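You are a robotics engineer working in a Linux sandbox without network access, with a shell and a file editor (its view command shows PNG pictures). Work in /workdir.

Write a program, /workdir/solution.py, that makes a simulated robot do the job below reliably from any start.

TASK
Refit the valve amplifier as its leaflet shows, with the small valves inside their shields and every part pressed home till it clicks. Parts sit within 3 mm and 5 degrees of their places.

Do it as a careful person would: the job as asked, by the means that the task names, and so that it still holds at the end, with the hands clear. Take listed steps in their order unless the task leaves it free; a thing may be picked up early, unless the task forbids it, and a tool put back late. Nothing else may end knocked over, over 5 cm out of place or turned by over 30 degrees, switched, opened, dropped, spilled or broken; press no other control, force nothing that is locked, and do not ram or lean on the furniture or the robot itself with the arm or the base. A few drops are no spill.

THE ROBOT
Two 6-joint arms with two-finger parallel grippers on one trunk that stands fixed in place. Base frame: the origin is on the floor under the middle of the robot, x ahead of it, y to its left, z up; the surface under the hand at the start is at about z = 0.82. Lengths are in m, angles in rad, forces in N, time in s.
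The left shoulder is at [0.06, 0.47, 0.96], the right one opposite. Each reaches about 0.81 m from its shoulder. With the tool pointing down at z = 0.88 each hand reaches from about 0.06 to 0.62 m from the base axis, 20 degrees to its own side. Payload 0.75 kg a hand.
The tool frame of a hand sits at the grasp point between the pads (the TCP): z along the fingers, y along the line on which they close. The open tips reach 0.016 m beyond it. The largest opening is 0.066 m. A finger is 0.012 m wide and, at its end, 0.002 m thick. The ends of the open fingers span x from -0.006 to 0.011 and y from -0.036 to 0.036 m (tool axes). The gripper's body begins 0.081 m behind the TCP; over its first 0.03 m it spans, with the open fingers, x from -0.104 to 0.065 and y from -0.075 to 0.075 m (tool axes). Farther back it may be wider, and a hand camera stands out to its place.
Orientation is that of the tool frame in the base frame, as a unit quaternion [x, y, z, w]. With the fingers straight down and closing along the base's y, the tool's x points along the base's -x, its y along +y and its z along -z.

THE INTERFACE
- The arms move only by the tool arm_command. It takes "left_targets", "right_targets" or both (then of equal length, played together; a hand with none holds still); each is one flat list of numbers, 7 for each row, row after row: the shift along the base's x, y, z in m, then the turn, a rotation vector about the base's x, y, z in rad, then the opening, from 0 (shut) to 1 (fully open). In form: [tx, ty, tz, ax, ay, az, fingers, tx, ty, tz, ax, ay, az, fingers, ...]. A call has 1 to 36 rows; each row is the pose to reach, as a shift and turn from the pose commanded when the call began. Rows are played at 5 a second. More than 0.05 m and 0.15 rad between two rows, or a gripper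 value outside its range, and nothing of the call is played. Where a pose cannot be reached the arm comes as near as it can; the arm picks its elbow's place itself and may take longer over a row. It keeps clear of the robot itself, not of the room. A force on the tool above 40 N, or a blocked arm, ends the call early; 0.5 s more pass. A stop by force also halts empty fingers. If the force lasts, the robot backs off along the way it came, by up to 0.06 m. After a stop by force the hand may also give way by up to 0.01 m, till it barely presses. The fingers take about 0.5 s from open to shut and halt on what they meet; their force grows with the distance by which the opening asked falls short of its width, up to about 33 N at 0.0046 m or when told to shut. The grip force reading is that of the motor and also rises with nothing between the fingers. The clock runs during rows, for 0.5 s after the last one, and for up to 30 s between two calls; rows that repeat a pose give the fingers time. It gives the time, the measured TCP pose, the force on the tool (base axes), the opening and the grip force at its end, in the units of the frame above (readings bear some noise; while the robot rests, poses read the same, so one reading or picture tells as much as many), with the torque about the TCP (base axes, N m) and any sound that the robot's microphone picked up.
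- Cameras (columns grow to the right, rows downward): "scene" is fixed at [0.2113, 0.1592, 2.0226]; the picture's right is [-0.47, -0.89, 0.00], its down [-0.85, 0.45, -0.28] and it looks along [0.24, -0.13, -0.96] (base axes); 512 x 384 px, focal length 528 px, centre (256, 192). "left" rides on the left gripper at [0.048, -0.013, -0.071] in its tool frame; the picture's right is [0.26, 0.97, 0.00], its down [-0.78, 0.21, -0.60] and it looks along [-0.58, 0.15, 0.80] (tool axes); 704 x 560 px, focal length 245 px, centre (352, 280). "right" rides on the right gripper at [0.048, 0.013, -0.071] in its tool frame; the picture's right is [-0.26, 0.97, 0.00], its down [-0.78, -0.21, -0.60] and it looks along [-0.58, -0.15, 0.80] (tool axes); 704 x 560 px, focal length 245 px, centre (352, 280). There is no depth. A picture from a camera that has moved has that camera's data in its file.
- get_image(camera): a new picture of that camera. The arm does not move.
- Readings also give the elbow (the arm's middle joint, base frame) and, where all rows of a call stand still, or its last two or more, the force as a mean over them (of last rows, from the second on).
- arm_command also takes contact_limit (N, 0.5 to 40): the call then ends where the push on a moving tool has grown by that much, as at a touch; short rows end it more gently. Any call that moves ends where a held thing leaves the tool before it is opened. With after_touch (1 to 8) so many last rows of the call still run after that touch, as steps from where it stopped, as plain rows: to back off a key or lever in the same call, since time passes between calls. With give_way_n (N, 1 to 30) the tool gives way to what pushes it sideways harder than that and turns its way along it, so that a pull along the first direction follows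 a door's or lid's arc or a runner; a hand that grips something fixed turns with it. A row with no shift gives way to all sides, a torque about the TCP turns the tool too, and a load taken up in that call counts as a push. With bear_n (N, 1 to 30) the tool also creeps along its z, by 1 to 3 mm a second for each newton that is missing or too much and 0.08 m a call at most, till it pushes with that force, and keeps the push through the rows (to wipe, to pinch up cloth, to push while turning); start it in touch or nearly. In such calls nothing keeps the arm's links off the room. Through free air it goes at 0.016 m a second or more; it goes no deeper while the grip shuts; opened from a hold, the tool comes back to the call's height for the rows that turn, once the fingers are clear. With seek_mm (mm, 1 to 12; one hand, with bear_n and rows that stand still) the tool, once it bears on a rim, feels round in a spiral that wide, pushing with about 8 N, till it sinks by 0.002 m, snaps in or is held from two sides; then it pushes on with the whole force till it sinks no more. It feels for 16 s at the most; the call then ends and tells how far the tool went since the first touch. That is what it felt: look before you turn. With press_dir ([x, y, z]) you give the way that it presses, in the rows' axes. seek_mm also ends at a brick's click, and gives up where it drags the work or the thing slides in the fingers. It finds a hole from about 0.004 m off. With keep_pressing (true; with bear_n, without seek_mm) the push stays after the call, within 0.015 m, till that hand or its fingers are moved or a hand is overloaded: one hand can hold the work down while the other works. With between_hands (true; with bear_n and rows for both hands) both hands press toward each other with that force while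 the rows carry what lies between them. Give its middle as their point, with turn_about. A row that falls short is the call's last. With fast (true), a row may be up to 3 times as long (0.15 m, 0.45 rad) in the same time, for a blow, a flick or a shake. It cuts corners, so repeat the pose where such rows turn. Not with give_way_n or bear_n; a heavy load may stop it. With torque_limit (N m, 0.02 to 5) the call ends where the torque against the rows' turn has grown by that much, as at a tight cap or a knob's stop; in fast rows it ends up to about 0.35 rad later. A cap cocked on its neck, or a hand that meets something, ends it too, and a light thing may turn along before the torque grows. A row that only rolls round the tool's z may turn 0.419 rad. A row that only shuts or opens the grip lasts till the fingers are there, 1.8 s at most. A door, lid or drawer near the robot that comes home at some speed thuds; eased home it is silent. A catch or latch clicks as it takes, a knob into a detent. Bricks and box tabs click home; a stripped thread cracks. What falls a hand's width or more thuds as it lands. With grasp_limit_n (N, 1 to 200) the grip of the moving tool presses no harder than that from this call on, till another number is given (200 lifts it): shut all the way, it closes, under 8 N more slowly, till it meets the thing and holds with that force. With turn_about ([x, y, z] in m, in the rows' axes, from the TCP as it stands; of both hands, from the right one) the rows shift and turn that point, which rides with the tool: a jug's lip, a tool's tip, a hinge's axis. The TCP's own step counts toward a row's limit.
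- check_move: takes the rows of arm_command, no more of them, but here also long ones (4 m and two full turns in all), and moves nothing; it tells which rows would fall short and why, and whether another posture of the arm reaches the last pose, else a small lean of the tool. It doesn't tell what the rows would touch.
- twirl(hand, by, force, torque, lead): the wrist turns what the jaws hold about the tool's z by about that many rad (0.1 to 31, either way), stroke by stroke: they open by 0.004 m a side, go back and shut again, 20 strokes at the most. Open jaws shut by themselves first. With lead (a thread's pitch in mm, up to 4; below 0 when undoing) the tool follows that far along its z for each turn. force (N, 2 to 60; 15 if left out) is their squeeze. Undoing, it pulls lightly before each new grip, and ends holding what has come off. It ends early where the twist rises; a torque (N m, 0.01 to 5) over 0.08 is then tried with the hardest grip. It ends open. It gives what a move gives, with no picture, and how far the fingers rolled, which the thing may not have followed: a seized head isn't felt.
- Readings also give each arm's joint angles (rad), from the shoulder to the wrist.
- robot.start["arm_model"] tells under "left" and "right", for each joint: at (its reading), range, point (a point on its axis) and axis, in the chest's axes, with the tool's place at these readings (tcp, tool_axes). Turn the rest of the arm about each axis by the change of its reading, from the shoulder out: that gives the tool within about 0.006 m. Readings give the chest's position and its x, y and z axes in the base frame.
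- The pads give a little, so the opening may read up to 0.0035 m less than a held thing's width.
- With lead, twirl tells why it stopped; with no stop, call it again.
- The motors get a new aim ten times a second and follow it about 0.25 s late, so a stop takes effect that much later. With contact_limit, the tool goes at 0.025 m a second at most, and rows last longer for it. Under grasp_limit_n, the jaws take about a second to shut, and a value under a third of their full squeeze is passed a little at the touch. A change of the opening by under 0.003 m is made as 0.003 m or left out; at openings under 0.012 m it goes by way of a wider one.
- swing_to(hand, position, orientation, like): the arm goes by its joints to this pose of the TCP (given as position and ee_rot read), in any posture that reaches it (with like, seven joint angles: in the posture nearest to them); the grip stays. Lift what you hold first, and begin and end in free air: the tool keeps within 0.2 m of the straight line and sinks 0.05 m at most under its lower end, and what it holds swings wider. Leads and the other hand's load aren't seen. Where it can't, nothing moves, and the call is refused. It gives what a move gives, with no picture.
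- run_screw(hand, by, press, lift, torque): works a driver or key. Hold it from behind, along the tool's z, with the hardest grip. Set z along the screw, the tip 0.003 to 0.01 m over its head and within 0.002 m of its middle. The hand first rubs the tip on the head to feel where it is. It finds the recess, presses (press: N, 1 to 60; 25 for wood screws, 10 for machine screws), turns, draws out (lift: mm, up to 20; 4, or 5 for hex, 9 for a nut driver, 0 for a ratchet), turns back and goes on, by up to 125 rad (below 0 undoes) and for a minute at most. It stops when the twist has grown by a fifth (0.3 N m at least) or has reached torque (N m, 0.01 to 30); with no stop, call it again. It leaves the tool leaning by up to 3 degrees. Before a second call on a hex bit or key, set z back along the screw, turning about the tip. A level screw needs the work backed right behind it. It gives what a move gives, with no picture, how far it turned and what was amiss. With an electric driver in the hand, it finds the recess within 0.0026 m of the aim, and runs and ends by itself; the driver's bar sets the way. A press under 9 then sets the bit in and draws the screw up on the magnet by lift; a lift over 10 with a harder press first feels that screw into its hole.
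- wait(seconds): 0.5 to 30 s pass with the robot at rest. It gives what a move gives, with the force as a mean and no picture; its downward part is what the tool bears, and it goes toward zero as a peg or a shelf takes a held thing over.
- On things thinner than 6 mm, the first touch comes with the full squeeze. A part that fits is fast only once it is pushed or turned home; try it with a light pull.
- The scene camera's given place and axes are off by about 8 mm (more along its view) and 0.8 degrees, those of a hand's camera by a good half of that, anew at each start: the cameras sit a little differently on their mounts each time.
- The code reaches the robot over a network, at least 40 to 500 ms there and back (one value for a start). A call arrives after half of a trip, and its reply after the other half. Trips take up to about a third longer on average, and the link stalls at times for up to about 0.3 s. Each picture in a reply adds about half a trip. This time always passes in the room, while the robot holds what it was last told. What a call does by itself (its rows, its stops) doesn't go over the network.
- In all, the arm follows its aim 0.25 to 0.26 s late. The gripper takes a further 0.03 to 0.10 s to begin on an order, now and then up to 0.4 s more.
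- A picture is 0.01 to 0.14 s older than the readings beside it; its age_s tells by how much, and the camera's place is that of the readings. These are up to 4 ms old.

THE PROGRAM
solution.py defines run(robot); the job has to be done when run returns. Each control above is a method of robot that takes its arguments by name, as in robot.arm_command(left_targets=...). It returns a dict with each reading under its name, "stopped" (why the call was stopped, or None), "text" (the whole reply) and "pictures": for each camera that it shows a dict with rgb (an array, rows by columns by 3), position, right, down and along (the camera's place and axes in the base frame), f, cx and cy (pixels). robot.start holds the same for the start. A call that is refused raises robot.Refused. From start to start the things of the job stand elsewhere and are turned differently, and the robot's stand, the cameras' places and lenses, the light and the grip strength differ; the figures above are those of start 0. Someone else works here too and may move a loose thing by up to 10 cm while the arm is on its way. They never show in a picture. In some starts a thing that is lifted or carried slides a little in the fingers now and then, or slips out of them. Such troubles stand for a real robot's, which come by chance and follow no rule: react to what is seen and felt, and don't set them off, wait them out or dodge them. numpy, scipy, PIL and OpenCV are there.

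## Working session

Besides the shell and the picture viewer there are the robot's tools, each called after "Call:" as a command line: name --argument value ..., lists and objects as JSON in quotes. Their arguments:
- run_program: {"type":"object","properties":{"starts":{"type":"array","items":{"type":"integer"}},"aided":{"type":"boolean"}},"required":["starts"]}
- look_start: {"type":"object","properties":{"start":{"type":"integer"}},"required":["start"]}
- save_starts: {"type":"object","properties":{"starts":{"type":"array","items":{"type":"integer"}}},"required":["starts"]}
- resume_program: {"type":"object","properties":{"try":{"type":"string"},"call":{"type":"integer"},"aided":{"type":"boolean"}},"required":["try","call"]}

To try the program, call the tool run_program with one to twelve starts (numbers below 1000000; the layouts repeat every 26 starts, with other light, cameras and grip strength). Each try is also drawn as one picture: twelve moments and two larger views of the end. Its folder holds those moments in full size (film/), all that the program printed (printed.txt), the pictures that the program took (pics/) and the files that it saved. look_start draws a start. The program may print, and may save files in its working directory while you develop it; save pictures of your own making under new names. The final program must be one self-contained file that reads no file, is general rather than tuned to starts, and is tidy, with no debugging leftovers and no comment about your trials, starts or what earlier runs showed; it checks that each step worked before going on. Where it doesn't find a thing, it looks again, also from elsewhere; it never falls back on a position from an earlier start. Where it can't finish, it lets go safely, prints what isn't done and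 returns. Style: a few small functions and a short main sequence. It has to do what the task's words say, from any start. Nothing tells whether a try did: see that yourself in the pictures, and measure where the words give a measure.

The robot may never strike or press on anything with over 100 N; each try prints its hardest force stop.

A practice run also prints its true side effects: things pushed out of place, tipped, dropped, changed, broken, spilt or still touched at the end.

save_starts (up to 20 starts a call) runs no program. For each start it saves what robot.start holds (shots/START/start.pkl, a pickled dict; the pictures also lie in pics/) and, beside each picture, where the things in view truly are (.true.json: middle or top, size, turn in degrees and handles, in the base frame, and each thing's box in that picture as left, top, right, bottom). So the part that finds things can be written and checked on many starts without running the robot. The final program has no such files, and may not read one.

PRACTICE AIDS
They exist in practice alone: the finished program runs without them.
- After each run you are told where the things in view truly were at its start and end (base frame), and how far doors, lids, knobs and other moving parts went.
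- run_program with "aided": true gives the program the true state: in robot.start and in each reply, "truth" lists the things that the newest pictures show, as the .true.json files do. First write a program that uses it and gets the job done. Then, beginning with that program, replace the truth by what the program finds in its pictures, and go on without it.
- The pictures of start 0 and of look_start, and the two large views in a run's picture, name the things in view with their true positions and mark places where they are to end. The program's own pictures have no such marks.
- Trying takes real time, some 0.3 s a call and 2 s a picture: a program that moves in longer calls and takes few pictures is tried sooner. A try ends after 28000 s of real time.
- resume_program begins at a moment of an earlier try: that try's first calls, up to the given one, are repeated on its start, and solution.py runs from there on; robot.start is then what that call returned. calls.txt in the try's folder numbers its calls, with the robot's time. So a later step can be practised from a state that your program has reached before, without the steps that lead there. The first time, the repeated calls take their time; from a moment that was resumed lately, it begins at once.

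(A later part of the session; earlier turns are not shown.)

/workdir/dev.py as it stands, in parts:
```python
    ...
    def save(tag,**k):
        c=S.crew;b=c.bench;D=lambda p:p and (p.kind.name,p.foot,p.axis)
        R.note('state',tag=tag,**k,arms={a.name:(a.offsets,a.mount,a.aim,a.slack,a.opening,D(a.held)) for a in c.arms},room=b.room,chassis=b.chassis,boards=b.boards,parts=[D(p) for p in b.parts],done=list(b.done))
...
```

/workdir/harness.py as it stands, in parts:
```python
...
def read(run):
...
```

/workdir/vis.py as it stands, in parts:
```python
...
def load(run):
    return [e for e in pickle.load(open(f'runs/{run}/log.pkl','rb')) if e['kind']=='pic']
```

```bash
cd /workdir && cat src/h_plan.py src/c_calib.py
```

```text
# ---------------------------------------------------------------- planning how to hold a part

GAPS = ((4.5 * MM, 0), (2.5 * MM, 1.5))  # between an open finger and the part, each with its cost
SPINS = np.radians(np.arange(0, 360, 10))
BY_THE_TIPS = 14.5 * MM  # the depth of a grip for tight places
MOVE_COST = 3


def width_across(held):
    """How wide a part is between the jaws."""
    return held.kind.length if abs(held.axis[1]) > 0.7 else 2 * held.kind.radius


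@functools.cache
def grips(kind):
    """The ways to hold a kind of part, each as its pose in the tool's frame."""
    ways = [(rot_y(angle) @ UP, height) for angle in SPINS for height in kind.holds]
    ways += [(np.array([0.0, side, 0]), kind.length / 2) for side in (1, -1) if kind.length < 2 * kind.radius]
    return [Part(kind, PAD_MIDDLE + depth * UP - height * axis, axis) for depth in (kind.depth, BY_THE_TIPS)
            for axis, height in ways]


def tool_poses(helds, target, spins):
    """The tool's places and axes that bring each held part to the target, for each spin about its axis."""
    frames = frame_along(np.array([held.axis for held in helds]))
    axes = (frame_along(target.axis) @ rot_z(spins)) @ np.swapaxes(frames, 1, 2)[:, None]
    return target.foot - dot(axes, np.array([held.foot for held in helds])[:, None, None]), axes


def pose_near(arm, held, target, q):
    """The joint angles that bring a held part to the target, turning the tool least from where it is at q."""
    axes = arm.forward(q)[1]
    axes = rot(np.cross(axes @ held.axis, target.axis)) @ axes
    return arm.inverse(target.foot - axes @ held.foot, axes)


def crowding(room):
    return np.interp(room / MM, [0, 1, 2, 4, 7, 12], [9, 6, 3.5, 1.4, 0.4, 0], np.inf)


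def finger_cost(relief, places, axes, openings):
    """Fingertips may come close to what is under them, but want room to their sides."""
    points = np.concatenate([placed(FINGER * [1, side, 1], places + side * openings[:, None] / 2 * axes[..., 1], axes)
                             for side in (1, -1)], 1)
    over = (points[..., 2] - relief.height(points)).min(1)
    return crowding(relief.clearance(points + 5 * MM * UP).min(1)) + np.interp(over / MM, [0.5, 3], [1, 0], np.inf)


def hand_cost(arm, relief, places, axes, openings, lift):
    """For tool poses: the joint angles, the best of the openings, and how awkward each is."""
    q = arm.inverse(places, axes)
    ok = abs(arm.inverse(places + lift, axes) - q).max(1) < 0.7
    cost, opening, (_, shoulder, elbow, twist, wrist, roll) = np.full(len(q), np.inf), np.zeros(len(q)), q[ok].T
    places, axes = places[ok], axes[ok]
    finger = np.array([finger_cost(relief, places, axes, width[ok]) + extra for width, extra in openings])
    opening[ok] = np.choose(finger.argmin(0), [width[ok] for width, _ in openings])
    cost[ok] = (finger.min(0) + np.interp(shoulder, [1, 1.2], [0, 2]) + np.interp(elbow, [0.45, 0.9], [1.5, 0])
                + np.interp(wrist, [0.2, 0.55, 1.7, 2.1], [1.2, 0, 0, 1])
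                + 0.15 * (abs(twist) + abs(roll)) + 1 + axes[:, 2, 2])
    free = np.isfinite(cost)
    cost[free] += crowding(room_along(arm, relief, BODY * [1, arm.side, 1], q[free]).min(1) - 5 * MM)
    return q, opening, cost + CHANCE.uniform(0, 0.2, len(q))


class Holds:
    """For each way to hold a part at a pose: the arm's best joint angles, the opening, and the cost."""

    def __init__(self, arm, relief, helds, target, lift):
        places, axes = tool_poses(helds, target, SPINS)
        widths = np.repeat([width_across(held) for held in helds], len(SPINS))
        rated = hand_cost(arm, relief, places.reshape(-1, 3), axes.reshape(-1, 3, 3),
                          [(widths + 2 * gap, extra) for gap, extra in GAPS], lift * UP)
        best = rated[2].reshape(len(helds), -1).argmin(1) + len(SPINS) * np.arange(len(helds))
        self.q, self.opening, self.cost = (values[best] for values in rated)


def lift_from(part):
    """How far a part has to go straight up to be free."""
    if part.axis[2] > 0.9 and part.foot[2] > DECK:
        return part.kind.travel + 0.012
    return part.kind.rack * (part.axis[2] > 0.9) + 0.012


def stopovers(bench, relief, kind):
    """Poses on the free table in front, where a part can be set down to be taken anew."""
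    poses, xs = [], bench.room[0] - np.array([0.19, 0.22, 0.26])
    for y in (0, 0.17, -0.17):
        spots = np.array(combinations(xs, y + np.array([0, 0.04, -0.04]), [0])).T
        around = spots[:, None] + np.vstack([radius * level(SPINS) for radius in (0, 0.025, 0.05)])
        for spot in spots[relief.height(around, -1).max(1) < TABLE + MM][:1]:
            poses += [Part(kind, spot + TABLE * UP, UP)] * kind.stands
            poses += [Part(kind, spot + (TABLE + kind.radius) * UP - kind.length / 2 * axis, axis)
                      for axis in level(np.arange(8) * np.pi / 4)]
    return poses


def plan_move(arms, bench, part, goal):
    """The cheapest way to bring a part to its goal: the cost, and the arm, grip and pose of its first leg."""
    relief, helds = bench.relief(without=[part]), grips(part.kind)

    def costs(pose):
        weak = np.repeat([0, np.inf if pose is goal else 1.5], len(helds) // 2)
        return np.concatenate([Holds(arm, relief, helds, pose, lift_from(pose)).cost + weak for arm in arms])

    poses, table = [goal], [costs(goal)]
    start = costs(part)
    if np.isfinite(start.min()) and (start + table[0]).min() > start.min() + table[0].min() + MOVE_COST:
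        poses += stopovers(bench, relief, part.kind)
        table += [costs(pose) for pose in poses[1:]]
    table = np.array(table)
    legs = (table[:, None] + table).min(2) + MOVE_COST
    to_go = np.r_[0, legs[1:, 0]]
    for _ in range(2):
        to_go = np.minimum(to_go, (legs + to_go).min(1))
    total = start + table + to_go[:, None] + MOVE_COST
    pose, choice = np.unravel_index(np.argmin(total), total.shape)
    return total.min(), arms[choice // len(helds)], helds[choice % len(helds)], poses[pose]


def grip_cost(arms, relief, part):
    helds = grips(part.kind)
    weak = np.repeat([0, 3], len(helds) // 2)
    return min(np.min(Holds(arm, relief, helds, part, lift_from(part)).cost + weak) for arm in arms)


def pushing_poses(arm, part, way):
    """Poses of the shut hand just behind a part, for pushing it this way."""
    head, lean, roll, rise = combinations(np.arange(-1.2, 1.3, 0.4), np.arange(0, 1.1, 0.15), SPINS[::3],
                                          [-0.4, 0.1, 0.5])
    axes = tool_axes(heading(part.middle - arm.shoulder) + head, lean) @ rot_z(roll)
    near = np.isfinite(arm.inverse(part.middle - 0.02 * (way + axes[..., 2]), axes)[:, 0])
    axes, rise, frame = axes[near], rise[near], np.array([way, np.cross(UP, way), UP])
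    skin, tips = (part.skin(MM) - part.middle) @ frame.T, np.vstack(fingers(0)) @ np.swapaxes(axes, 1, 2)
    half_height = np.ptp(skin[:, 2]) / 2
    places = (np.minimum(rise * half_height, 0.008) - tips[..., 2].min(1))[:, None] * UP
    places -= (axes[..., 2] * 0.012 + axes @ PAD_MIDDLE) * [1, 1, 0]
    tips = (tips + places[:, None]) @ frame.T

    def cells(points):
        return tuple(np.rint(points[..., k] / MM + 100).astype(int).clip(0, 200) for k in (1, 2))

    back = np.ones((201, 201))
    np.minimum.at(back, cells(skin), skin[:, 0])
    gaps = minimum_filter(back, 3)[cells(tips)] - tips[..., 0]
    _, aside, above = tips[np.arange(len(tips)), gaps.argmin(1)].T
    cost = np.where((abs(aside) < 0.009) & (gaps.min(1) < 0.1), 3 * np.maximum(above / half_height, 0), np.inf)
    return part.middle + places + (gaps.min(1) - 3 * MM)[:, None] * way, axes, cost


def plan_push(arms, bench, part):
    """The cheapest push that brings a part to where it can be gripped: cost, arm, first pose and shift."""
    relief, best = bench.relief(without=[part]), (np.inf, None, None, None)
    core = part.middle + (part.skin(3 * MM) - part.middle) * 0.85
    for way in level(heading(part.axis) + np.arange(12) * np.pi / 6):
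        swept = core + np.arange(0.005, 0.126, 0.005)[:, None, None] * way
        free = 0.005 * np.sum(np.cumprod(np.all(swept[..., 2] > relief.height(swept), 1)))
        lengths = [length for length in (0.025, 0.045, 0.07, 0.095, 0.12) if length <= free]
        for arm in arms if lengths else ():
            places, axes, cost = pushing_poses(arm, part, way)
            shut, gone = [(np.zeros(len(places)), 0)], 0
            q, _, worst = hand_cost(arm, relief, places, axes, shut, 0.02 * UP)
            for length in lengths:
                for gone in np.arange(gone + 0.012, length + 0.004, 0.012):
                    alive = worst + cost < best[0]
                    worst[alive] = np.maximum(worst[alive], hand_cost(
                        arm, relief, places[alive] + gone * way, axes[alive], [(shut[0][0][alive], 0)], -gone * way)[2])
                total = np.min(worst + cost, initial=np.inf) + 15 * length
                if total < best[0]:
                    total += grip_cost(arms, relief, Part(part.kind, part.foot + length * way, part.axis))
                if total < best[0]:
                    best = (total, arm, q[np.argmin(worst + cost)], (length + 3 * MM) * way)
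    return best


# ---------------------------------------------------------------- the chassis, which also calibrates the arms

# The ceramic sockets in the chassis's frame: x, y, outer and inner radius.
RINGS = MM * np.array([[45.3, 25.3, 15.5, 10.3], [45.3, -41.0, 15.5, 10.3], [-9.2, -21.0, 15.5, 10.3],
                       [-9.2, -90.8, 15.5, 10.3], [-9.2, 108.0, 10.6, 7.0], [-9.2, 48.5, 10.6, 7.0],
                       [-58.8, 108.0, 10.6, 7.0]])


def on_chassis(chassis, points):
    """Points of the chassis's frame in the base frame; chassis is its x, y and turn."""
    return np.asarray(points) @ rot_z(chassis[2]).T + [chassis[0], chassis[1], 0]


def ring_tops(chassis):
    return on_chassis(chassis, np.c_[RINGS[:, :2], np.full(len(RINGS), RING_TOP)])


def ring_candidates(camera, middle, span):
    """Bright rings in a square of the sockets' plane: place (as x + iy), whether large, and likeness."""
    corner, size = np.asarray(middle[:2]) - span / 2, int(span / MM)
    red = camera.sample(camera.rgb[..., 0].astype(np.float32), level_grid(corner, (size, size), RING_TOP))
    red += 8 * (np.indices(red.shape).sum(0) % 2).astype(np.float32)
    found = []
    for large, (outer, inner) in enumerate(RINGS[[-1, 0], 2:] / MM):
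        n = int(outer + 3)
        r = np.hypot(*np.mgrid[-n:n + 1, -n:n + 1])
        pattern = np.where(r < inner, 0, np.where(r < outer, 1, 0.4)).astype(np.float32)
        match = cv2.matchTemplate(red, cv2.GaussianBlur(pattern, (0, 0), 1.2), cv2.TM_CCOEFF_NORMED)
        for i, j in np.argwhere((match == maximum_filter(match, 11)) & (match > 0.45)):
            found.append((complex(*(corner + (np.array([i, j]) + n) * MM)), large, match[i, j]))
    return sorted(found, key=lambda f: -f[2])[:30]


def match_rings(camera, middle, span=0.44):
    """Which sockets are seen, and roughly at which pixels; None if their pattern is not there."""
    found = ring_candidates(camera, middle, span)
    if len(found) < 5:
        return None
    places, large, likeness = map(np.array, zip(*found))
    model, same = RINGS[:, 0] + 1j * RINGS[:, 1], large == (RINGS[:, 2:3] > 0.012)
    best, match = 0, None
    for a, b in itertools.combinations(range(len(RINGS)), 2):
        for i, j in itertools.product(np.flatnonzero(same[a]), np.flatnonzero(same[b])):
            scale = (places[i] - places[j]) / (model[a] - model[b])
            if abs(scale - 1) > 0.35:
                continue
            gaps = abs((places[i] + scale * (model - model[a]))[:, None] - places) + ~same
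            nearest, gaps = gaps.argmin(1), gaps.min(1)
            score = likeness[nearest] @ np.clip(1 - (gaps / 0.012) ** 2, 0, 1)
            if score > best:
                best, match = score, (gaps < 0.012, places[nearest])
    if match is None or match[0].sum() < 5:
        return None
    seen, places = match
    return seen, camera.pixel(np.c_[places.real, places.imag, np.full(len(places), RING_TOP)])


def find_edges(image, pixels, normals, reach):
    """Along each normal: how far off the steepest fall of the image lies, and how steep it is."""
    steps = np.arange(-reach - 1, reach + 1.01, 0.25)
    at = pixels[:, None] + normals[:, None] * steps[:, None]
    values = map_coordinates(image, [at[..., 1], at[..., 0]], order=1, cval=np.nan)
    fall = np.nan_to_num(values[:, :-8] - values[:, 8:])
    peak, height = fall.argmax(1), fall.max(1)
    weight = np.clip(fall - 0.7 * height[:, None], 0, None) * (abs(np.arange(fall.shape[1]) - peak[:, None]) < 8)
    inside = (peak > 0) & (peak < fall.shape[1] - 1)
    return weight @ steps[4:-4] / (weight.sum(1) + 1e-9), height * inside


def ring_pixel(camera, red, top, radii):
    """The exact pixel of a socket's middle from its two rims, or None."""
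    angles = np.linspace(0, 2 * np.pi, 24, endpoint=False)
    out = np.c_[np.cos(angles), np.sin(angles), 0 * angles]
    rim, away = top + np.vstack([out * radii[0], out * radii[1]]), np.vstack([out, -out])
    pixels = camera.pixel(rim)
    normals = unit(camera.pixel(rim + 1e-4 * np.cross(away, UP)) - pixels)[:, ::-1] * [1, -1]
    normals *= np.sign(np.sum((camera.pixel(rim + 1e-4 * away) - pixels) * normals, 1))[:, None]
    design = np.c_[normals, np.repeat(np.eye(2), len(out), 0)]
    fit = np.zeros(4)
    for reach in (3, 2):
        offset, height = find_edges(red, pixels + fit[:2], normals, reach)
        offset += normals @ fit[:2]
        weight = 1.0 * (height > 12)
        for _ in range(4):
            fit = np.linalg.solve(design.T * weight @ design + 1e-3 * np.eye(4), design.T * weight @ offset)
            weight = (height > 12) / (1 + ((design @ fit - offset) / 0.5) ** 2)
    return camera.pixel(top) + fit[:2] if weight.mean() > 0.62 else None


def sight_rings(camera, chassis, which):
    """Pairs of a socket's number and its pixel, for a camera whose pose is about right."""
    red = cv2.GaussianBlur(camera.rgb[..., 0].astype(np.float32), (0, 0), 0.7)
    pixels = [(k, ring_pixel(camera, red, ring_tops(chassis)[k], RINGS[k, 2:])) for k in which]
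    return [(k, pixel) for k, pixel in pixels if pixel is not None]


def search_rings(camera, chassis):
    """The same for a camera whose pose is some degrees and centimetres off."""
    match = match_rings(camera, chassis)
    if match is None:
        return []
    seen, pixels = match

    def misfit(d):
        gaps = camera.moved(d[:3], d[3:]).pixel(ring_tops(chassis)[seen]) - pixels[seen]
        return np.r_[gaps.ravel(), 15 * d[:3], 50 * d[3:]]

    d = least_squares(misfit, np.zeros(6), loss="soft_l1").x
    return sight_rings(camera.moved(d[:3], d[3:]), chassis, np.flatnonzero(seen))


def fit_calibration(arms, chassis, sightings):
    """Sets the arms' joint offsets and camera mounts from the sightings, and gives the chassis's pose."""
    spread = np.tile([0.03] * 6 + [0.005] * 3 + [0.005] * 3, len(arms))

    def misfit(x):
        tops, gaps = ring_tops(x[:3]), [x[3:] / spread * 0.5, x[2:3] * 10]
        for arm, camera, readings, rings in sightings:
            own = x[3:].reshape(-1, 12)[arms.index(arm)]
            which, pixels = map(np.array, zip(*rings))
            gap = arm.true_camera(camera, readings, own[:6], own[6:]).pixel(tops[which]) - pixels
            gaps.append((gap - 0.7 * gap.mean(0)).ravel() * 2)
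        return np.concatenate(gaps)

    x = np.concatenate([chassis] + [np.r_[arm.offsets, arm.mount] for arm in arms])
    x = least_squares(misfit, least_squares(misfit, x, x_scale=0.01).x, loss="soft_l1", x_scale=0.01).x
    for arm, own in zip(arms, x[3:].reshape(-1, 12)):
        arm.aim = arm.aim + own[:6] - arm.offsets
        arm.offsets, arm.mount = own[:6], own[6:]
    return x[:3], misfit(x)


def gaze(arm, place, target, rise=0.2, roll=0.0):
    """Joint angles that hold the tool at a place with the target in the clear part of its picture."""
    d = np.asarray(target) - place
    lean = np.arctan2(norm(d[..., :2]), -d[..., 2]) - rise
    return arm.inverse(np.asarray(place, float), tool_axes(heading(d), lean) @ rot_z(roll))


def calibration_view(arm, chassis, reach, aside, height, rise, roll):
    """The joint angles for one of the views, drawn in where it is out of reach; None if that does not help."""
    middle = on_chassis(chassis, [0, 0, RING_TOP])
    way = level(heading(middle - arm.shoulder) + aside * arm.side)
    for less in (0, 0.02, 0.04, 0.07, 0.1):
        q = gaze(arm, arm.shoulder * [1, 1, 0] + (reach - less) * way + height * UP, middle, rise, roll * arm.side)
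        if np.isfinite(q[0]):
            return q


# Reach, angle aside and height of the tool, and its rise and roll: postures that tell the offsets apart.
CALIBRATION_VIEWS = [(0.53, -0.23, 1.05, 0.5, -0.42), (0.56, -0.23, 1.09, -0.08, -0.44),
                     (0.57, 0.0, 1.04, -0.06, -0.45), (0.55, -0.26, 1.08, 0.06, 0.58),
                     (0.59, -0.04, 1.02, -0.09, 0.49), (0.49, 0.08, 1.08, -0.08, 0.55),
                     (0.55, 0.29, 1.08, 0.15, 0.48), (0.53, 0.2, 1.04, 0.3, -0.2)]


def calibrate(arms, chassis):
    """Calibrates both arms on the empty sockets. Gives the chassis's pose, and whether all pictures agree with it."""
    shots = []
    for arm in arms:
        for q in (calibration_view(arm, chassis, *view) for view in CALIBRATION_VIEWS):
            if q is not None:
                arm.move(arm.between(arm.joints, q))
                shots.append((arm, arm.picture(), arm.joints - arm.offsets))
        arm.move(arm.between(arm.joints, arm.rest))
    rings = [search_rings(camera, chassis) for _, camera, _ in shots]
    for least in (2, 4, 5):
        sightings = [(*shot, seen) for shot, seen in zip(shots, rings) if len(seen) >= 4]
        if min(sum(sighting[0] is arm for sighting in sightings) for arm in arms) < least:
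            return chassis, False
        chassis, misfit = fit_calibration(arms, chassis, sightings)
        rings = [sight_rings(arm.true_camera(camera, readings, arm.offsets, arm.mount), chassis, range(len(RINGS)))
                 for arm, camera, readings in shots]
    return chassis, np.median(abs(misfit)) < 0.5


def cameras_on_bench(robot, arms):
    """The scene's picture, then pictures of the bench's middle from the hands."""
    yield Camera.of(robot.get_image(camera="scene")["pictures"]["scene"])
    for y, arm in itertools.product((0.1, 0.2, 0), arms):
        q = gaze(arm, [0.4, -y * arm.side, 1.12], [0.58, 0, DECK])
        if np.isfinite(q[0]):
            arm.move(arm.between(arm.joints, q))
            camera = arm.picture()
            arm.move(arm.between(arm.joints, arm.rest))
            yield camera


def find_chassis(robot, arms):
    """The chassis's pose, with the arms calibrated on the way."""
    for arm in arms:
        arm.sync()
        arm.move(arm.between(arm.joints, arm.rest))
    for camera in cameras_on_bench(robot, arms):
        match = match_rings(camera, (0.55, 0.0), 0.7)
        if match is not None:
            seen, pixels = match
            rough = np.r_[np.median((camera.on_plane(pixels, RING_TOP)[:, :2] - RINGS[:, :2])[seen], 0), 0]
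            chassis, sound = calibrate(arms, rough)
            if sound:
                return chassis
    raise Trouble("the chassis was not found")
```

```bash
cd /workdir && cat stub.py | head -40; cat dev.py | head -120; cat build.py; cat edit.py; cat runs/029_start130/pics/273_left.json; python -c "
from PIL import Image
a=[Image.open('runs/029_start130/pics/'+n) for n in ('273_left.png','275_right.png')]
m=Image.new('RGB',(1408,560)); m.paste(a[0],(0,0)); m.paste(a[1],(704,0)); m.save('v/m.jpg',quality=88)"
```

```text
import sys; sys.path.insert(0,'/workdir')
from dev import run
"""development wrapper: logs what the steps found, beside the truth where aided"""
from harness import *
import core,resource,traceback
from core import MM,UP,norm,unit
def run(robot,main=None):
    R=Logged(robot);st=which_start();S=Fake();S.crew=None;S.al=[];S.way=[];S.fits=[];S.seated=[];S.miss='';S.depth=0;log=open('steps.txt','w');t0=time.time()
    def say(*a): print(f"[{R.n} p{R.np} t{R.state['clock'] if R.state else 0:.0f} c{time.process_time():.0f}]"+' '*S.depth,*a,file=log,flush=True)
    def rel(p): return np.round((p-[*S.crew.bench.room[:2],.82])*1000,1)
    def true(kind,mid):
        T=[t for t in (R.truth or []) if t['name']==kind.name and 'centre' in t]
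        if not T: return ''
        e=min(((mid-to_mine(t['centre'],S.crew.bench.room,cy(st)),t['tilt']) for t in T),key=lambda x:norm(x[0]));return f' err {np.round(e[0]*1000,1)} truetilt {e[1]}'
    def P(p): return f"{p.kind.name} {rel(p.middle)} tilt {np.degrees(np.arccos(np.clip(p.axis[2],-1,1))):.0f} head {np.degrees(core.heading(p.axis)):.0f}"
    def H(h): return f"held foot {np.round(h.foot*1000,1)} ang {np.degrees(np.arctan2(h.axis[0],-h.axis[2])):.1f}"
    def save(tag,**k):
        c=S.crew;b=c.bench;D=lambda p:p and (p.kind.name,p.foot,p.axis)
        R.note('state',tag=tag,**k,arms={a.name:(a.offsets,a.mount,a.aim,a.slack,a.opening,D(a.held)) for a in c.arms},room=b.room,chassis=b.chassis,boards=b.boards,parts=[D(p) for p in b.parts],done=list(b.done))
    def wrap(name,before=None,after=None,nest=0):
        f=getattr(core,name)
        def g(*a,**k):
            if before: before(*a,**k)
            S.depth+=nest
            try: r=f(*a,**k)
            except Exception as e:
                if not isinstance(e,core.Trouble) and not getattr(e,'tb',0): e.tb=1;say('Error',traceback.format_exc(limit=-3))
                if nest and not getattr(e,'said',0): e.said=1;say('TROUBLE',name,e)
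                raise
            finally: S.depth-=nest
            if after: after(r,*a,**k)
            return r
        setattr(core,name,g)
    init=core.Crew.__init__
    def crew(s,robot):
        init(s,robot);S.crew=s;R.note('cal',c=s.bench.room,cal={a.name:(a.offsets,a.mount) for a in s.arms});say('chassis',s.bench.room)
    core.Crew.__init__=crew;S.init=lambda c:setattr(S,'crew',c)
    wrap('calibrate',after=lambda r,*a:say('calibrate',r))
    wrap('fit_part',lambda c,s:(save('step'),say('STEP',s+1,core.LEAFLET[s][0].name)),nest=1)
    wrap('empty_hands',lambda c:save('empty'),nest=1)
    wrap('take_stock',lambda c:say('take_stock'),lambda r,c:(save('stock'),say('boards',{k:np.r_[rel(np.r_[v[:2],.82])[:2],np.degrees(v[2]).round()] for k,v in c.bench.boards.items()}),say('; '.join(P(p).replace(' tilt 0 head 0','').replace('-based valve','') for p in c.bench.parts))),1)
    wrap('find_parts',after=lambda r,*a:r and say('missing',[(P(g),round(s,2)) for g,s in r.values()]))
    wrap('search',after=lambda r,*a:setattr(S,'score',r[1]))
    wrap('look_again',after=lambda r,*a:(save('look',part=(r[0].kind.name,r[0].foot,r[0].axis),count=len(r[1])),shot('look',r[1],[r[0]],r[0].middle,.03+r[0].kind.length/3),say('look',P(r[0]),f'{S.score:.2f}',len(r[1]),'way',*S.way,true(r[0].kind,r[0].middle)),S.way.clear()))
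    wrap('last_look',after=lambda r,c,a,p,v:setattr(S,'ll',f'last {np.round((r.middle-p.middle)*1000,1)}'))
    wrap('plan_push',after=lambda r,*a:say('plan_push',round(r[0],1),r[1] and (r[1].name,r[3]*1000)))
    wrap('plan_move',after=lambda r,*a:say('plan',round(r[0],1),r[1].name,H(r[2]),'to',P(r[3])))
    wrap('pick',after=lambda r,c,a,*k:say('picked',f'w {a.width*1000:.1f}',H(a.held),S.miss,S.ll))
    wrap('track_chassis',after=lambda r,v,b,s:setattr(S,'ch',S.ch+f'ch {np.round((r[0]-b.room)*[1000,1000,57],1)} {r[1]:.2f} '))
    S.ch=''
    def fh(r,v,h,pl,ax,j):
        S.hv=v;m=r[0].carried(pl,ax);say('held',*S.al,np.round(ax@(r[0].foot-h.foot)*1000,1),f'turn {np.degrees(np.arccos(min(1,r[0].axis@h.axis))):.1f} s {r[1]:.2f} tilt {np.degrees(np.arccos(np.clip(m.axis[2],-1,1))):.1f}',true(h.kind,m.middle),S.ch);S.al.clear();S.ch=''
    wrap('fit_held',after=fh)
    def shot(tag,views,things,aim,half=.06):
        ims=[overlay(v,things,aim,half) for v in views[:4]];cv2.imwrite(f'ov_{R.n:03d}_{tag}.jpg',np.hstack(ims))
    S.shot=shot
    def sh(r,c,a,t,at,j):
        if not r: say('unseen',S.ch);S.ch='';return
        h=a.held.carried(*a.pose);b=c.bench
        marks=[core.Part(k,core.on_chassis(b.chassis,[*m[:2],k.seat]),UP) for k,m in b.landmarks()]
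        shot('held',S.hv,[h]+marks,h.foot+h.axis*min(.02,h.kind.length/2),.055)
        R.note('hover',arm=a.name,pose=a.pose,held=(h.kind.name,a.held.foot,a.held.axis),chassis=b.chassis,at=at,target=(t.kind.name,t.foot,t.axis))
    wrap('sight_held',after=sh)
    wrap('aligned',after=lambda r,v,*a:S.al.append(np.round((r.place-v.place)*1000,1)))
    wrap('right_way_round',after=lambda r,v,p:S.way.append(f"{r[1]*np.sign(r[0].axis@p.axis):.2f}"))
    wrap('stands_in_seat',after=lambda r,*a:say('stands_in_seat',r))
    wrap('fit',after=lambda r,*a:S.fits.append(round(float(r[1]),2)))
    wrap('is_seated',after=lambda r,v,b,s:S.seated.append(f"{s+1}:{S.fits[-2]}/{S.fits[-1]}"+'' if r else f"{s+1}:GONE {S.fits[-2]}/{S.fits[-1]}"))
    wrap('inspect',lambda c:S.seated.clear(),lambda r,c:(say('inspect',*S.seated,S.ch),setattr(S,'ch','')))
    settle=core.Arm.settle
    def s2(a,q,tol,point=np.zeros(3),w=np.ones(3)):
        n=R.n;settle(a,q,tol,point,w);p,A=a.forward(q);p2,A2=a.pose;m=(p2+A2@point-p-A@point)*1000
        S.miss=f"settle {R.n-n}x {np.round(m,1)} {np.degrees(norm(core.rotvec(A@A2.T))):.1f}d"
    core.Arm.settle=s2
    wrap('bear_down',after=lambda r,a,q,p,f,d:(f[0]==3 or R.n>S.nb) and (say('bear',f[-1],f'sunk {np.round(np.array(r)*1000,1)}',a.reply[a.name+'_force'],a.heard,S.miss*(f[0]==3)),setattr(S,'nb',R.n)))
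    wrap('try_entry',after=lambda r,a,rl,q,s:r or say('no entry',s*1000))
    wrap('put_away',lambda *a:say('put_away'),nest=1)
    wrap('set_down',after=lambda r,*a:say('set down'))
    wrap('press_on_top',after=lambda r,*a:say('press_on_top',r))
    play=core.Arm.play
    def p2(a,*x,**k):
        old=a.heard;r=play(a,*x,**k);h=a.heard[len(old):].replace('heard: snap','')
        if h or not r: say('!!',a.name,h,(not r) and a.stop[:90])
        return r
    core.Arm.play=p2
    try: (main(R,S) if main else core.run(R))
    except Exception as e: print('EXC',repr(e)[:200]);say(traceback.format_exc(limit=-3))
    print(f"calls {R.n} pics {R.np} cpu {time.process_time():.0f} real {time.time()-t0:.0f} MB {resource.getrusage(0).ru_maxrss//1024}")
import glob,sys
def source(upto='z'):
    return ''.join(open(f).read() for f in sorted(glob.glob('/workdir/src/*.py')) if f.split('/')[-1][0]<=upto)
if __name__=='__main__':
    open('/workdir/core.py','w').write(source())
def sub(p,*pairs):
    p='/workdir/'+p;s=open(p).read()
    for a,b in pairs:
        if isinstance(a,tuple):
            i=s.index(a[0]);j=s.index(a[1],i) if a[1] else len(s);s=s[:i]+b+s[j:]
        else:
            assert s.count(a)==1,(p,a,s.count(a));s=s.replace(a,b)
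    open(p,'w').write(s)
{"position": [0.4789, -0.0818, 0.9372], "right": [0.2587, 0.9322, -0.2532], "down": [-0.2074, 0.3096, 0.9279], "along": [0.9435, -0.1875, 0.2734], "f": 244.8, "cx": 352.0, "cy": 280.0, "age_s": 0.049}
```

View /workdir/v/m.jpg

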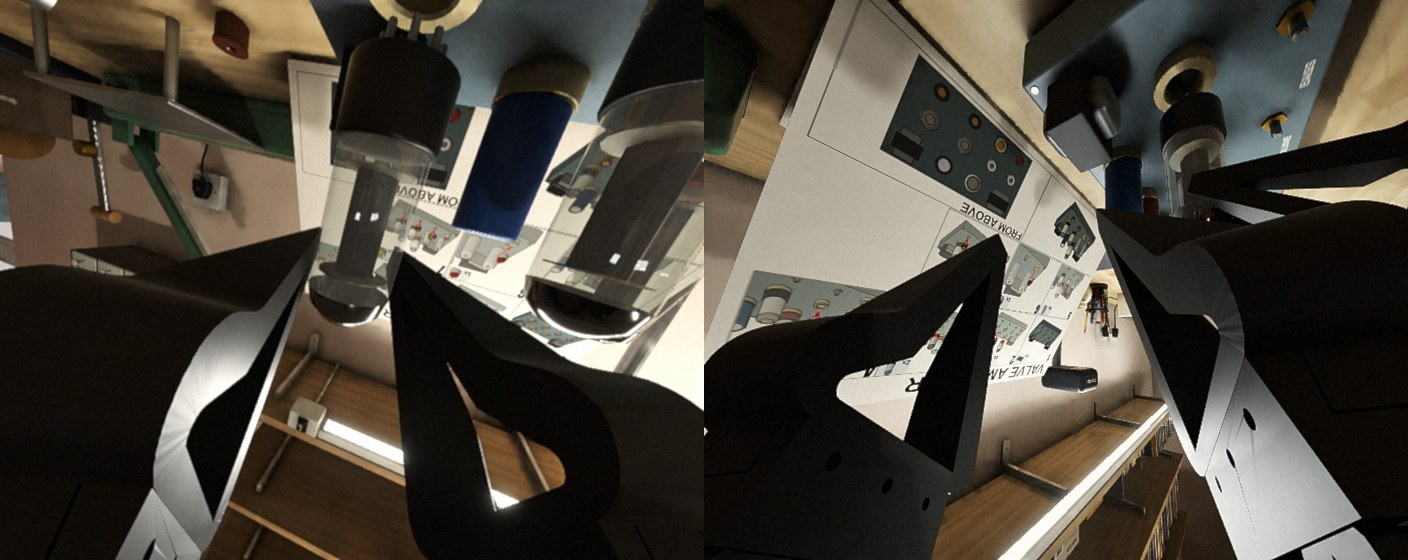

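```bash
cd /workdir && cp solution.py v/solution_029.py && cp stub.py solution.py && cat harness.py | head -80; cat rp.py; cat show.sh sum.sh
```

```text
import os
os.environ['OPENBLAS_NUM_THREADS']='1'
import pickle,time,json,glob,numpy as np,cv2
cv2.setNumThreads(1)
np.set_printoptions(precision=2,suppress=True,linewidth=170)
class Logged:
    """wraps the robot and writes each call to log.pkl"""
    def __init__(s,robot): s._r=robot;s.start=robot.start;s.Refused=robot.Refused;s.f=open('log.pkl','wb');s.n=0;s.np=0;s.truth=robot.start.get('truth');s.state=None
    def note(s,kind,**k): pickle.dump(dict(kind=kind,n=s.n,np=s.np,**k),s.f);s.f.flush()
    def __getattr__(s,name):
        def call(**k):
            s.n+=1;r=getattr(s._r,name)(**k);d={a:b for a,b in r.items() if a!='pictures'}
            if 'clock' in r: s.state={a:b for a,b in d.items() if a not in('truth','text')}
            if r.get('pictures'): s.np+=1;d['pic']={a:b for a,b in r['pictures'][k['camera']].items() if a!='rgb'};d['state']=s.state
            if r.get('truth'): s.truth=r['truth']
            s.note(name,args=k,r=d);return r
        return call
def read(run):
    L=[];f=open(f'/workdir/runs/{run}/log.pkl','rb')
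    try:
        while 1:L.append(pickle.load(f))
    except (EOFError,pickle.UnpicklingError): pass
    F=[x for x in sorted(glob.glob(f'/workdir/runs/{run}/pics/*.png'),key=lambda x:int(x.split('/')[-1].split('_')[0])) if '/000_' not in x]
    G=[e for e in L if e['kind']=='get_image']
    if len(F)>len(G) and not F[0].split('/')[-1].startswith('00'): F=F[len(F)-len(G):]
    for e,x in zip(G,F): e['file']=x
    return L
def rgb(e): return np.ascontiguousarray(cv2.imread(e['file'])[:,:,::-1])
def things(start):
    T={}
    for c in ['scene','left','right']:
        for t in json.load(open(f'/workdir/shots/{start%26}/pics/000_{c}.true.json'))['things']:
            if 'size' in t: T[(t['name'],tuple(t['centre']))]=t
    return list(T.values())
def which_start(): return int(os.getcwd().split('start')[-1].split('_')[0])
class Fake: pass
def calib(run,L):
    R=pickle.load(open('/workdir/v/recal.pkl','rb')) if os.path.exists('/workdir/v/recal.pkl') else {}
    return R.get(run) or [e for e in L if e['kind']=='cal'][-1]
def views(run):
    """calibrated cameras of a run"""
    import core
    L=read(run);cal=calib(run,L);out=[]
    for i,e in enumerate(L):
        if e['kind']!='get_image' or 'file' not in e: continue
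        h=e['args']['camera'];P=dict(e['r']['pic'],rgb=rgb(e));cam=core.Camera.of(P);r=Fake();r.start=e['r']['state'];arms={}
        for n in('left','right'):
            a=arms[n]=core.Arm(r,n);a.offsets,a.mount=cal['cal'][n]
        raw=cam
        if h!='scene': a=arms[h];cam=a.true_camera(cam,a.joints-a.offsets,a.offsets,a.mount)
        tag=L[i+1]['tag'] if i+1<len(L) and L[i+1]['kind']=='tag' else None
        out.append(dict(cam=cam,raw=raw,h=h,arms=arms,tag=tag,file=e['file'],n=e['n'],c=cal['c']))
    return out
def to_mine(p,c,cy):
    import core
    return core.on_chassis(c,np.array(p)-[.58,cy,0])
CY={2:.095,3:-.105,9:-.055,12:-.055,13:-.105,14:-.105,17:-.105,19:.045,22:-.105,23:-.055,25:-.105}
def cy(st): return CY.get(st%26,-.005)
def aim_view(cam,p,half,size=300,up=(0,0,1)):
    """virtual camera looking at p, covering +-half metres"""
    import core
    z=core.unit(p-cam.place);x=core.unit(np.cross(z,up));y=np.cross(z,x);g=np.linspace(-half,half,size)
    return cam.sample(cam.rgb,p+g[None,:,None]*x+g[:,None,None]*y)[:,:,::-1].copy()
def myviews(run):
    import core
    V=views(run);st=int(run.split('start')[1]);import pickle
    for v in V:
        if v['h']=='scene': continue
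        a=v['arms'][v['h']];p,A=a.pose;c=v['cam']
        eye=core.Camera(A.T@(c.place-p),A.T@c.axes,c.focal,c.rgb);v['eye']=eye
        v['view']=core.View(c,core.hand_mask(eye,a.width+.001))
    return V
def overlay(cam,things,aim,half,size=360):
    """a picture turned to face a point, with the outlines of things"""
    import core
    z=core.unit(aim-cam.place);x=core.unit(np.cross(z,(0,0,1)));y=np.cross(z,x);d=core.norm(aim-cam.place)
    im=(255*(aim_view(cam,aim,half,size)/255.)**.7).astype(np.uint8);v=core.Camera(cam.place,np.array([x,y,z]).T,d/half*(size-1)/2,im)
    for k,t in enumerate(things):
        pts=core.appearance(t.kind)[0];s=cam.place-t.middle
        w=int(round(np.arccos(np.clip(core.unit(s)@t.axis,-1,1))/np.pi*45));a=core.unit(np.cross(t.axis,s))
"""the crew as it stood at a call of a dev run"""
from ev import *
def crew_at(run,n,L=None):
    L=L or read(run);s=[e for e in L if e['kind']=='state' and e['n']<=n][-1];r=Fake();r.start=dict([e for e in L if e['kind']=='arm_command' and e['n']<=n][-1]['r'])
    st=pickle.load(open('/workdir/shots/0/start.pkl','rb'));c=Crew.__new__(Crew);c.arms=[Arm(r,k) for k in('left','right')];c.arms[0].partner,c.arms[1].partner=c.arms[::-1];c.bench=bench_of(s)
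    r.start=st
    for a in c.arms: a.offsets,a.mount=s['arms'][a.name][:2];a.held=part(s['arms'][a.name][5]);a.opening=s['arms'][a.name][4]
    return c,s
def resumed(R,S,run,n):
    """the crew of a dev run, on the resumed robot"""
    L=read(run);c,s=crew_at(run,n,L);hv=[e for e in L if e['kind']=='hover' and s['n']<=e['n']<=n]
    first=[e for e in L if e['kind']=='get_image']
    for a in c.arms:
        e=[e for e in first if e['args']['camera']==a.name][0];r=Fake()
        r.start=dict(e['r']['state'],pictures={a.name:dict(e['r']['pic'],rgb=np.zeros((560,704,3),np.uint8))});r.Refused=R.Refused
        for m in('arm_command','swing_to','get_image'): setattr(r,m,getattr(R,m))
        a.robot=r;a.reply=R.wait(seconds=.5);a.sync()
        if hv and hv[-1]['arm']==a.name:
            a.held=part(hv[-1]['held']);a.opening=0;c.bench.parts=[p for p in c.bench.parts if norm(p.pose-part(s['part']).pose)>1e-9]
    S.crew=c;R.note('cal',c=c.bench.room,cal={a.name:(a.offsets,a.mount) for a in c.arms});return c
# show.sh run from to : compact log lines between call numbers
awk -v a=${2:-0} -v b=${3:-99999} '{n=substr($1,2)+0} /^\[/{on=(n>=a&&n<=b)} on' runs/$1/steps.txt | sed -E 's/^\[([0-9]+) p[0-9]+ t[0-9]+ c[0-9]+\] */\1 /; s/ +/ /g; s/\[ /[/g; s/ \]/]/g; s/-based valve//g; s/ tilt 0 head 0//; s/truetilt/tt/; s/held foot/hf/; s/red pilot //g; s/valve shield/shield/g; s/blue capacitor/cap/g' | cut -c1-${4:-200}
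# sum.sh NNN : the unusual lines of each try of a run
for d in runs/$1_*; do r=$(basename $d); echo "== $r $(tail -1 $d/printed.txt)"; bash show.sh $r 0 99999 ${2:-170} | grep -E "TROUBLE|!!|no entry|stands_in|press_on_top|missing|plan_push|put_away|GONE|Trace|Error"; done
```

Call:
run_program --starts '[130]' --aided true

```text
start 130: the program ran to its end; ended at 1574 s after 679 calls; force stops 0; side effects: none; picture: runs/030_start130/film.png
truly, at the start (base frame, m): red-based valve middle [0.566, 0.352, 0.878], turned -82.0 degrees; blue capacitor middle [0.576, 0.28, 0.861], turned -82.0 degrees; black-based valve middle [0.586, 0.209, 0.872], turned -82.0 degrees; black-based valve middle [0.529, 0.201, 0.872], turned -82.0 degrees; small valve middle [0.508, 0.344, 0.858], turned -82.0 degrees; small valve middle [0.519, 0.272, 0.858], turned -82.0 degrees; valve shield middle [0.582, -0.323, 0.852], turned 79.0 degrees; valve shield middle [0.528, -0.414, 0.852], turned 26.0 degrees; red pilot jewel middle [0.481, -0.371, 0.829], turned -123.0 degrees; cream knob middle [0.557, -0.252, 0.847], turned -113.0 degrees; brown knob middle [0.684, -0.256, 0.829], turned 67.0 degrees; brown knob middle [0.545, -0.37, 0.847], turned 157.0 degrees; postal scale power switch middle [0.524, 0.645, 0.851], turned to -10.0 degrees (shut -10.0, open 10.0); postal scale tare button middle [0.525, 0.48, 0.849], slid to -0.0 (shut 0.0, open 0.003); knob board middle [0.56, -0.329, 0.829], turned -99.0 degrees; amplifier chassis middle [0.58, -0.005, 0.864], turned -90.0 degrees
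truly, at the end (base frame, m): red-based valve middle [0.627, 0.02, 0.914], turned -32.0 degrees; blue capacitor middle [0.627, -0.047, 0.897], turned 75.0 degrees; black-based valve middle [0.572, -0.027, 0.907], turned -22.0 degrees; black-based valve middle [0.572, -0.098, 0.907], turned -154.0 degrees; small valve middle [0.572, 0.103, 0.893], turned -82.0 degrees; valve shield middle [0.572, 0.103, 0.895], turned -149.0 degrees; valve shield middle [0.572, 0.043, 0.895], turned -145.0 degrees; red pilot jewel middle [0.522, 0.103, 0.882], turned 165.0 degrees; cream knob middle [0.523, 0.043, 0.874], turned -13.0 degrees; brown knob middle [0.522, -0.097, 0.874], turned -130.0 degrees; brown knob middle [0.522, -0.027, 0.874], turned 129.0 degrees; postal scale tare button middle [0.525, 0.48, 0.849], slid to -0.0 (shut 0.0, open 0.003); padded envelope middle [0.35, -0.81, 0.827], turned -88.0 degrees; knob board middle [0.564, -0.329, 0.829], turned -98.0 degrees; valve board middle [0.546, 0.276, 0.829], turned -82.0 degrees; postal scale middle [0.65, 0.56, 0.843], turned -90.0 degrees
truly, parts that move: postal scale power switch turns from -10 (shut) to 10 (open) degrees: -10 at the start, -10 to -10 on the way, -10 at the end; postal scale tare button slides from 0 (shut) to 3 (open) mm: -0 at the start, -0 to -0 on the way, -0 at the end; barcode scanner power switch turns from -10 (shut) to 10 (open) degrees: -10 at the start, -10 to -10 on the way, -10 at the end; impulse sealer timer dial turns from 0 (shut) to 120 (open) degrees: 0 at the start, 0 to 0 on the way, 0 at the end; impulse sealer arm turns from -48 (shut) to 0 (open) degrees: -48 at the start, -48 to -48 on the way, -48 at the end
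calls 679 pics 162 cpu 160 real 1759 MB 401
```

```bash
cd /workdir && cat > solution.py <<'EOF'
def run(robot):
    r = robot.wait(seconds=0.5)
    for k in ("left_joint angles", "left_position", "left_ee_rot", "left_grip_width", "right_joint angles"):
        print(k, r[k])
    print([j.get("range") for j in robot.start.get("arm_model", {}).get("left", {}).get("joints", [])])
EOF
python - <<'EOF'
import pickle
from harness import *
s=pickle.load(open('/workdir/shots/0/start.pkl','rb'))
print(s['arm_model']['left'])
L=read('030_start130')
print([e for e in L if e['kind']=='cal'][-1])
np.set_printoptions(precision=4)
print([e for e in L if e['kind']=='cal'][-1])
EOF
bash show.sh 030_start130 180 270
```

```text
{'at': [-0.7395, 0.03683, 0.0, 1.45194, -0.00157, 1.68023, -0.7367], 'range': [[-3.05433, 3.05433], [-1.81514, 1.22173], [0.0, 0.0], [0.03491, 3.10669], [-3.05433, 3.05433], [-1.8326, 2.19911], [-3.05433, 3.05433]], 'point': [[0.06, 0.47, -0.048], [0.06, 0.47, 0.0], [0.06, 0.47, 0.0], [0.1121, 0.5176, 0.2976], [0.2594, 0.6519, 0.314], [0.333, 0.7191, 0.3222], [0.3308, 0.7172, 0.2175]], 'axis': [[0.0, 0.0, -1.0], [-0.6739, 0.7388, 0.0], [0.0, 0.0, 0.0], [-0.6739, 0.7388, 0.0], [-0.7363, -0.6716, -0.0819], [-0.674, 0.7387, 0.0015], [0.0213, 0.0174, 0.9996]], 'slides': [False, False, False, False, False, False, False], 'tcp': [0.3289, 0.7156, 0.1225], 'tool_axes': [[-0.9998, -0.0036, 0.0205], [-0.0039, 0.9998, -0.0173], [-0.0205, -0.0174, -0.9996]]}
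{'kind': 'cal', 'n': 39, 'np': 17, 'c': array([ 0.58, -0.01, -0.  ]), 'cal': {'left': (array([ 0.  ,  0.01, -0.01,  0.01,  0.02, -0.02]), array([ 0.01, -0.  ,  0.  , -0.  , -0.  ,  0.01])), 'right': (array([ 0.01,  0.01, -0.  , -0.04,  0.03,  0.05]), array([ 0.01,  0.  ,  0.  , -0.  ,  0.  , -0.  ]))}}
{'kind': 'cal', 'n': 39, 'np': 17, 'c': array([ 0.5763, -0.0071, -0.0015]), 'cal': {'left': (array([ 0.0002,  0.0052, -0.0058,  0.0091,  0.0218, -0.0189]), array([ 0.0057, -0.0028,  0.0006, -0.    , -0.0002,  0.0077])), 'right': (array([ 0.0115,  0.0057, -0.0037, -0.0369,  0.0277,  0.0497]), array([ 0.0076,  0.0048,  0.0008, -0.0045,  0.0026, -0.0034]))}}
185 picked w 27.4 hf [52.4 -0. 49.] ang -50.0 settle 0x [-0.9 -0.1 0.6] 0.4d last [-0. 0.3 0.]
191 held [-0.2 0.7 -0.4] [0.1 -0.3 -0.4] [0.4 0.4 -0.5] turn 0.2 s 0.18 tilt 0.4 err [-1.1 0.2 -0.7] tt 1 ch [0.2 -0.4 -0.] 0.21 
200 bear 14 sunk [-0.2 2.7 3.4 5.2 6.2] [-0.7, -0.7, 16.0] settle 3x [-0.5 0.2 -0.8] 0.4d
202 bear 31 sunk [6.2 6.6 10.6] [-5.6, 6.1, 18.4] heard: snap 
205 STEP 4 black
211 look black [-52.1 206.1 52.] 0.39 3 way inf err [-0.4 0. 0.] tt 0
211 plan 7.9 left hf [62.6 0. 29.9] ang -70.0 to black [-9.3 -90.8 87.]
218 picked w 27.4 hf [62.3 0. 30.5] ang -70.0 settle 0x [-0.6 -0.5 -0.] 0.2d last [-0.2 -0.3 0.]
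224 held [0.5 0. 0.5] [-2. -1.9 -1.7] [-0.6 0.3 -2.5] turn 0.2 s 0.12 tilt 0.4 err [-1.9 0.5 -1.1] tt 0 ch [-3.2 -2.7 1.1] 0.24 
230 bear 14 sunk [0.4 2.8 4.1 5.8 6.4] [-3.6, 4.5, 15.8] settle 0x [0.1 0.5 0.9] 0.1d
232 bear 31 sunk [6.4 6.7 11.] [-4.5, 5.2, 21.4] heard: snap 
235 STEP 5 small valve
242 look small valve [-61.8 277.6 38.] 0.33 3 way inf err [-0.2 0.5 -0.] tt 0
242 plan 3.4 left hf [11.7 0. 36.4] ang -20.0 to small valve [-14.2 105.1 73.]
249 picked w 19.1 hf [11.4 0. 36.] ang -20.0 settle 1x [-0.4 -0.3 -0.4] 0.3d last [-1.6 0.6 0.]
255 held [-0. 0.1 -0.] [0. -0.1 -0.1] [1. -0.3 -0.5] turn 0.2 s 0.12 tilt 0.2 err [-1.2 0.2 -1.] tt 0 ch [-0.1 0.1 -0.2] 0.32 
262 bear 14 sunk [-0.5 0.6 1.8 6.5] [3.4, -1.7, 12.1] heard: snap settle 2x [0.1 -0.5 -0.3] 0.1d
265 STEP 6 small valve
```

Call:
resume_program --try "029_start130" --call 236

```text
start 130: the program ran to its end; ended at 530 s after 1 calls; force stops 0; side effects: amp output is still touched; picture: runs/031_start130/film.png
truly, at the start (base frame, m): red-based valve middle [0.566, 0.352, 0.878], turned -82.0 degrees; blue capacitor middle [0.576, 0.28, 0.861], turned -82.0 degrees; black-based valve middle [0.586, 0.209, 0.872], turned -82.0 degrees; black-based valve middle [0.529, 0.201, 0.872], turned -82.0 degrees; small valve middle [0.508, 0.344, 0.858], turned -82.0 degrees; small valve middle [0.519, 0.272, 0.858], turned -82.0 degrees; valve shield middle [0.582, -0.323, 0.852], turned 79.0 degrees; valve shield middle [0.528, -0.414, 0.852], turned 26.0 degrees; red pilot jewel middle [0.481, -0.371, 0.829], turned -123.0 degrees; cream knob middle [0.557, -0.252, 0.847], turned -113.0 degrees; brown knob middle [0.684, -0.256, 0.829], turned 67.0 degrees; brown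 knob middle [0.545, -0.37, 0.847], turned 157.0 degrees; postal scale power switch middle [0.524, 0.645, 0.851], turned to -10.0 degrees (shut -10.0, open 10.0); postal scale tare button middle [0.525, 0.48, 0.849], slid to -0.0 (shut 0.0, open 0.003); knob board middle [0.56, -0.329, 0.829], turned -99.0 degrees; amplifier chassis middle [0.58, -0.005, 0.864], turned -90.0 degrees
truly, at the end (base frame, m): red-based valve middle [0.628, 0.019, 0.914], turned -28.0 degrees; blue capacitor middle [0.627, -0.047, 0.897], turned 79.0 degrees; black-based valve middle [0.572, -0.028, 0.907], turned -20.0 degrees; black-based valve middle [0.572, -0.095, 0.928], turned -142.0 degrees; small valve middle [0.508, 0.344, 0.858], turned -82.0 degrees; small valve middle [0.518, 0.272, 0.858], turned -82.0 degrees; valve shield middle [0.582, -0.323, 0.852], turned 79.0 degrees; valve shield middle [0.528, -0.414, 0.852], turned 26.0 degrees; red pilot jewel middle [0.481, -0.371, 0.829], turned -123.0 degrees; cream knob middle [0.557, -0.252, 0.847], turned -113.0 degrees; brown knob middle [0.684, -0.256, 0.829], turned 67.0 degrees; brown knob middle [0.545, -0.37, 0.847], turned 157.0 degrees; amplifier chassis middle [0.58, -0.005, 0.864], turned -90.0 degrees; amplifier leaflet middle [0.81, -0.03, 0.953], turned -90.0 degrees; knob board middle [0.56, -0.329, 0.829], turned -99.0 degrees; valve board middle [0.547, 0.276, 0.829], turned -82.0 degrees
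truly, parts that move: postal scale power switch turns from -10 (shut) to 10 (open) degrees: -10 at the start, -10 to -10 on the way, -10 at the end; postal scale tare button slides from 0 (shut) to 3 (open) mm: -0 at the start, -0 to -0 on the way, -0 at the end; barcode scanner power switch turns from -10 (shut) to 10 (open) degrees: -10 at the start, -10 to -10 on the way, -10 at the end; impulse sealer timer dial turns from 0 (shut) to 120 (open) degrees: 0 at the start, 0 to 0 on the way, 0 at the end; impulse sealer arm turns from -48 (shut) to 0 (open) degrees: -48 at the start, -48 to -48 on the way, -48 at the end
left_joint angles [0.997, 1.145, 0.0, 0.447, -1.051, 0.696, 1.183]
left_position [0.561, -0.0986, 0.9576]
left_ee_rot [0.142, 0.804, -0.109, 0.568]
left_grip_width 0.0274
right_joint angles [-0.187, -0.443, 0.0, 1.868, 0.054, 1.59, -0.225]
[]
```

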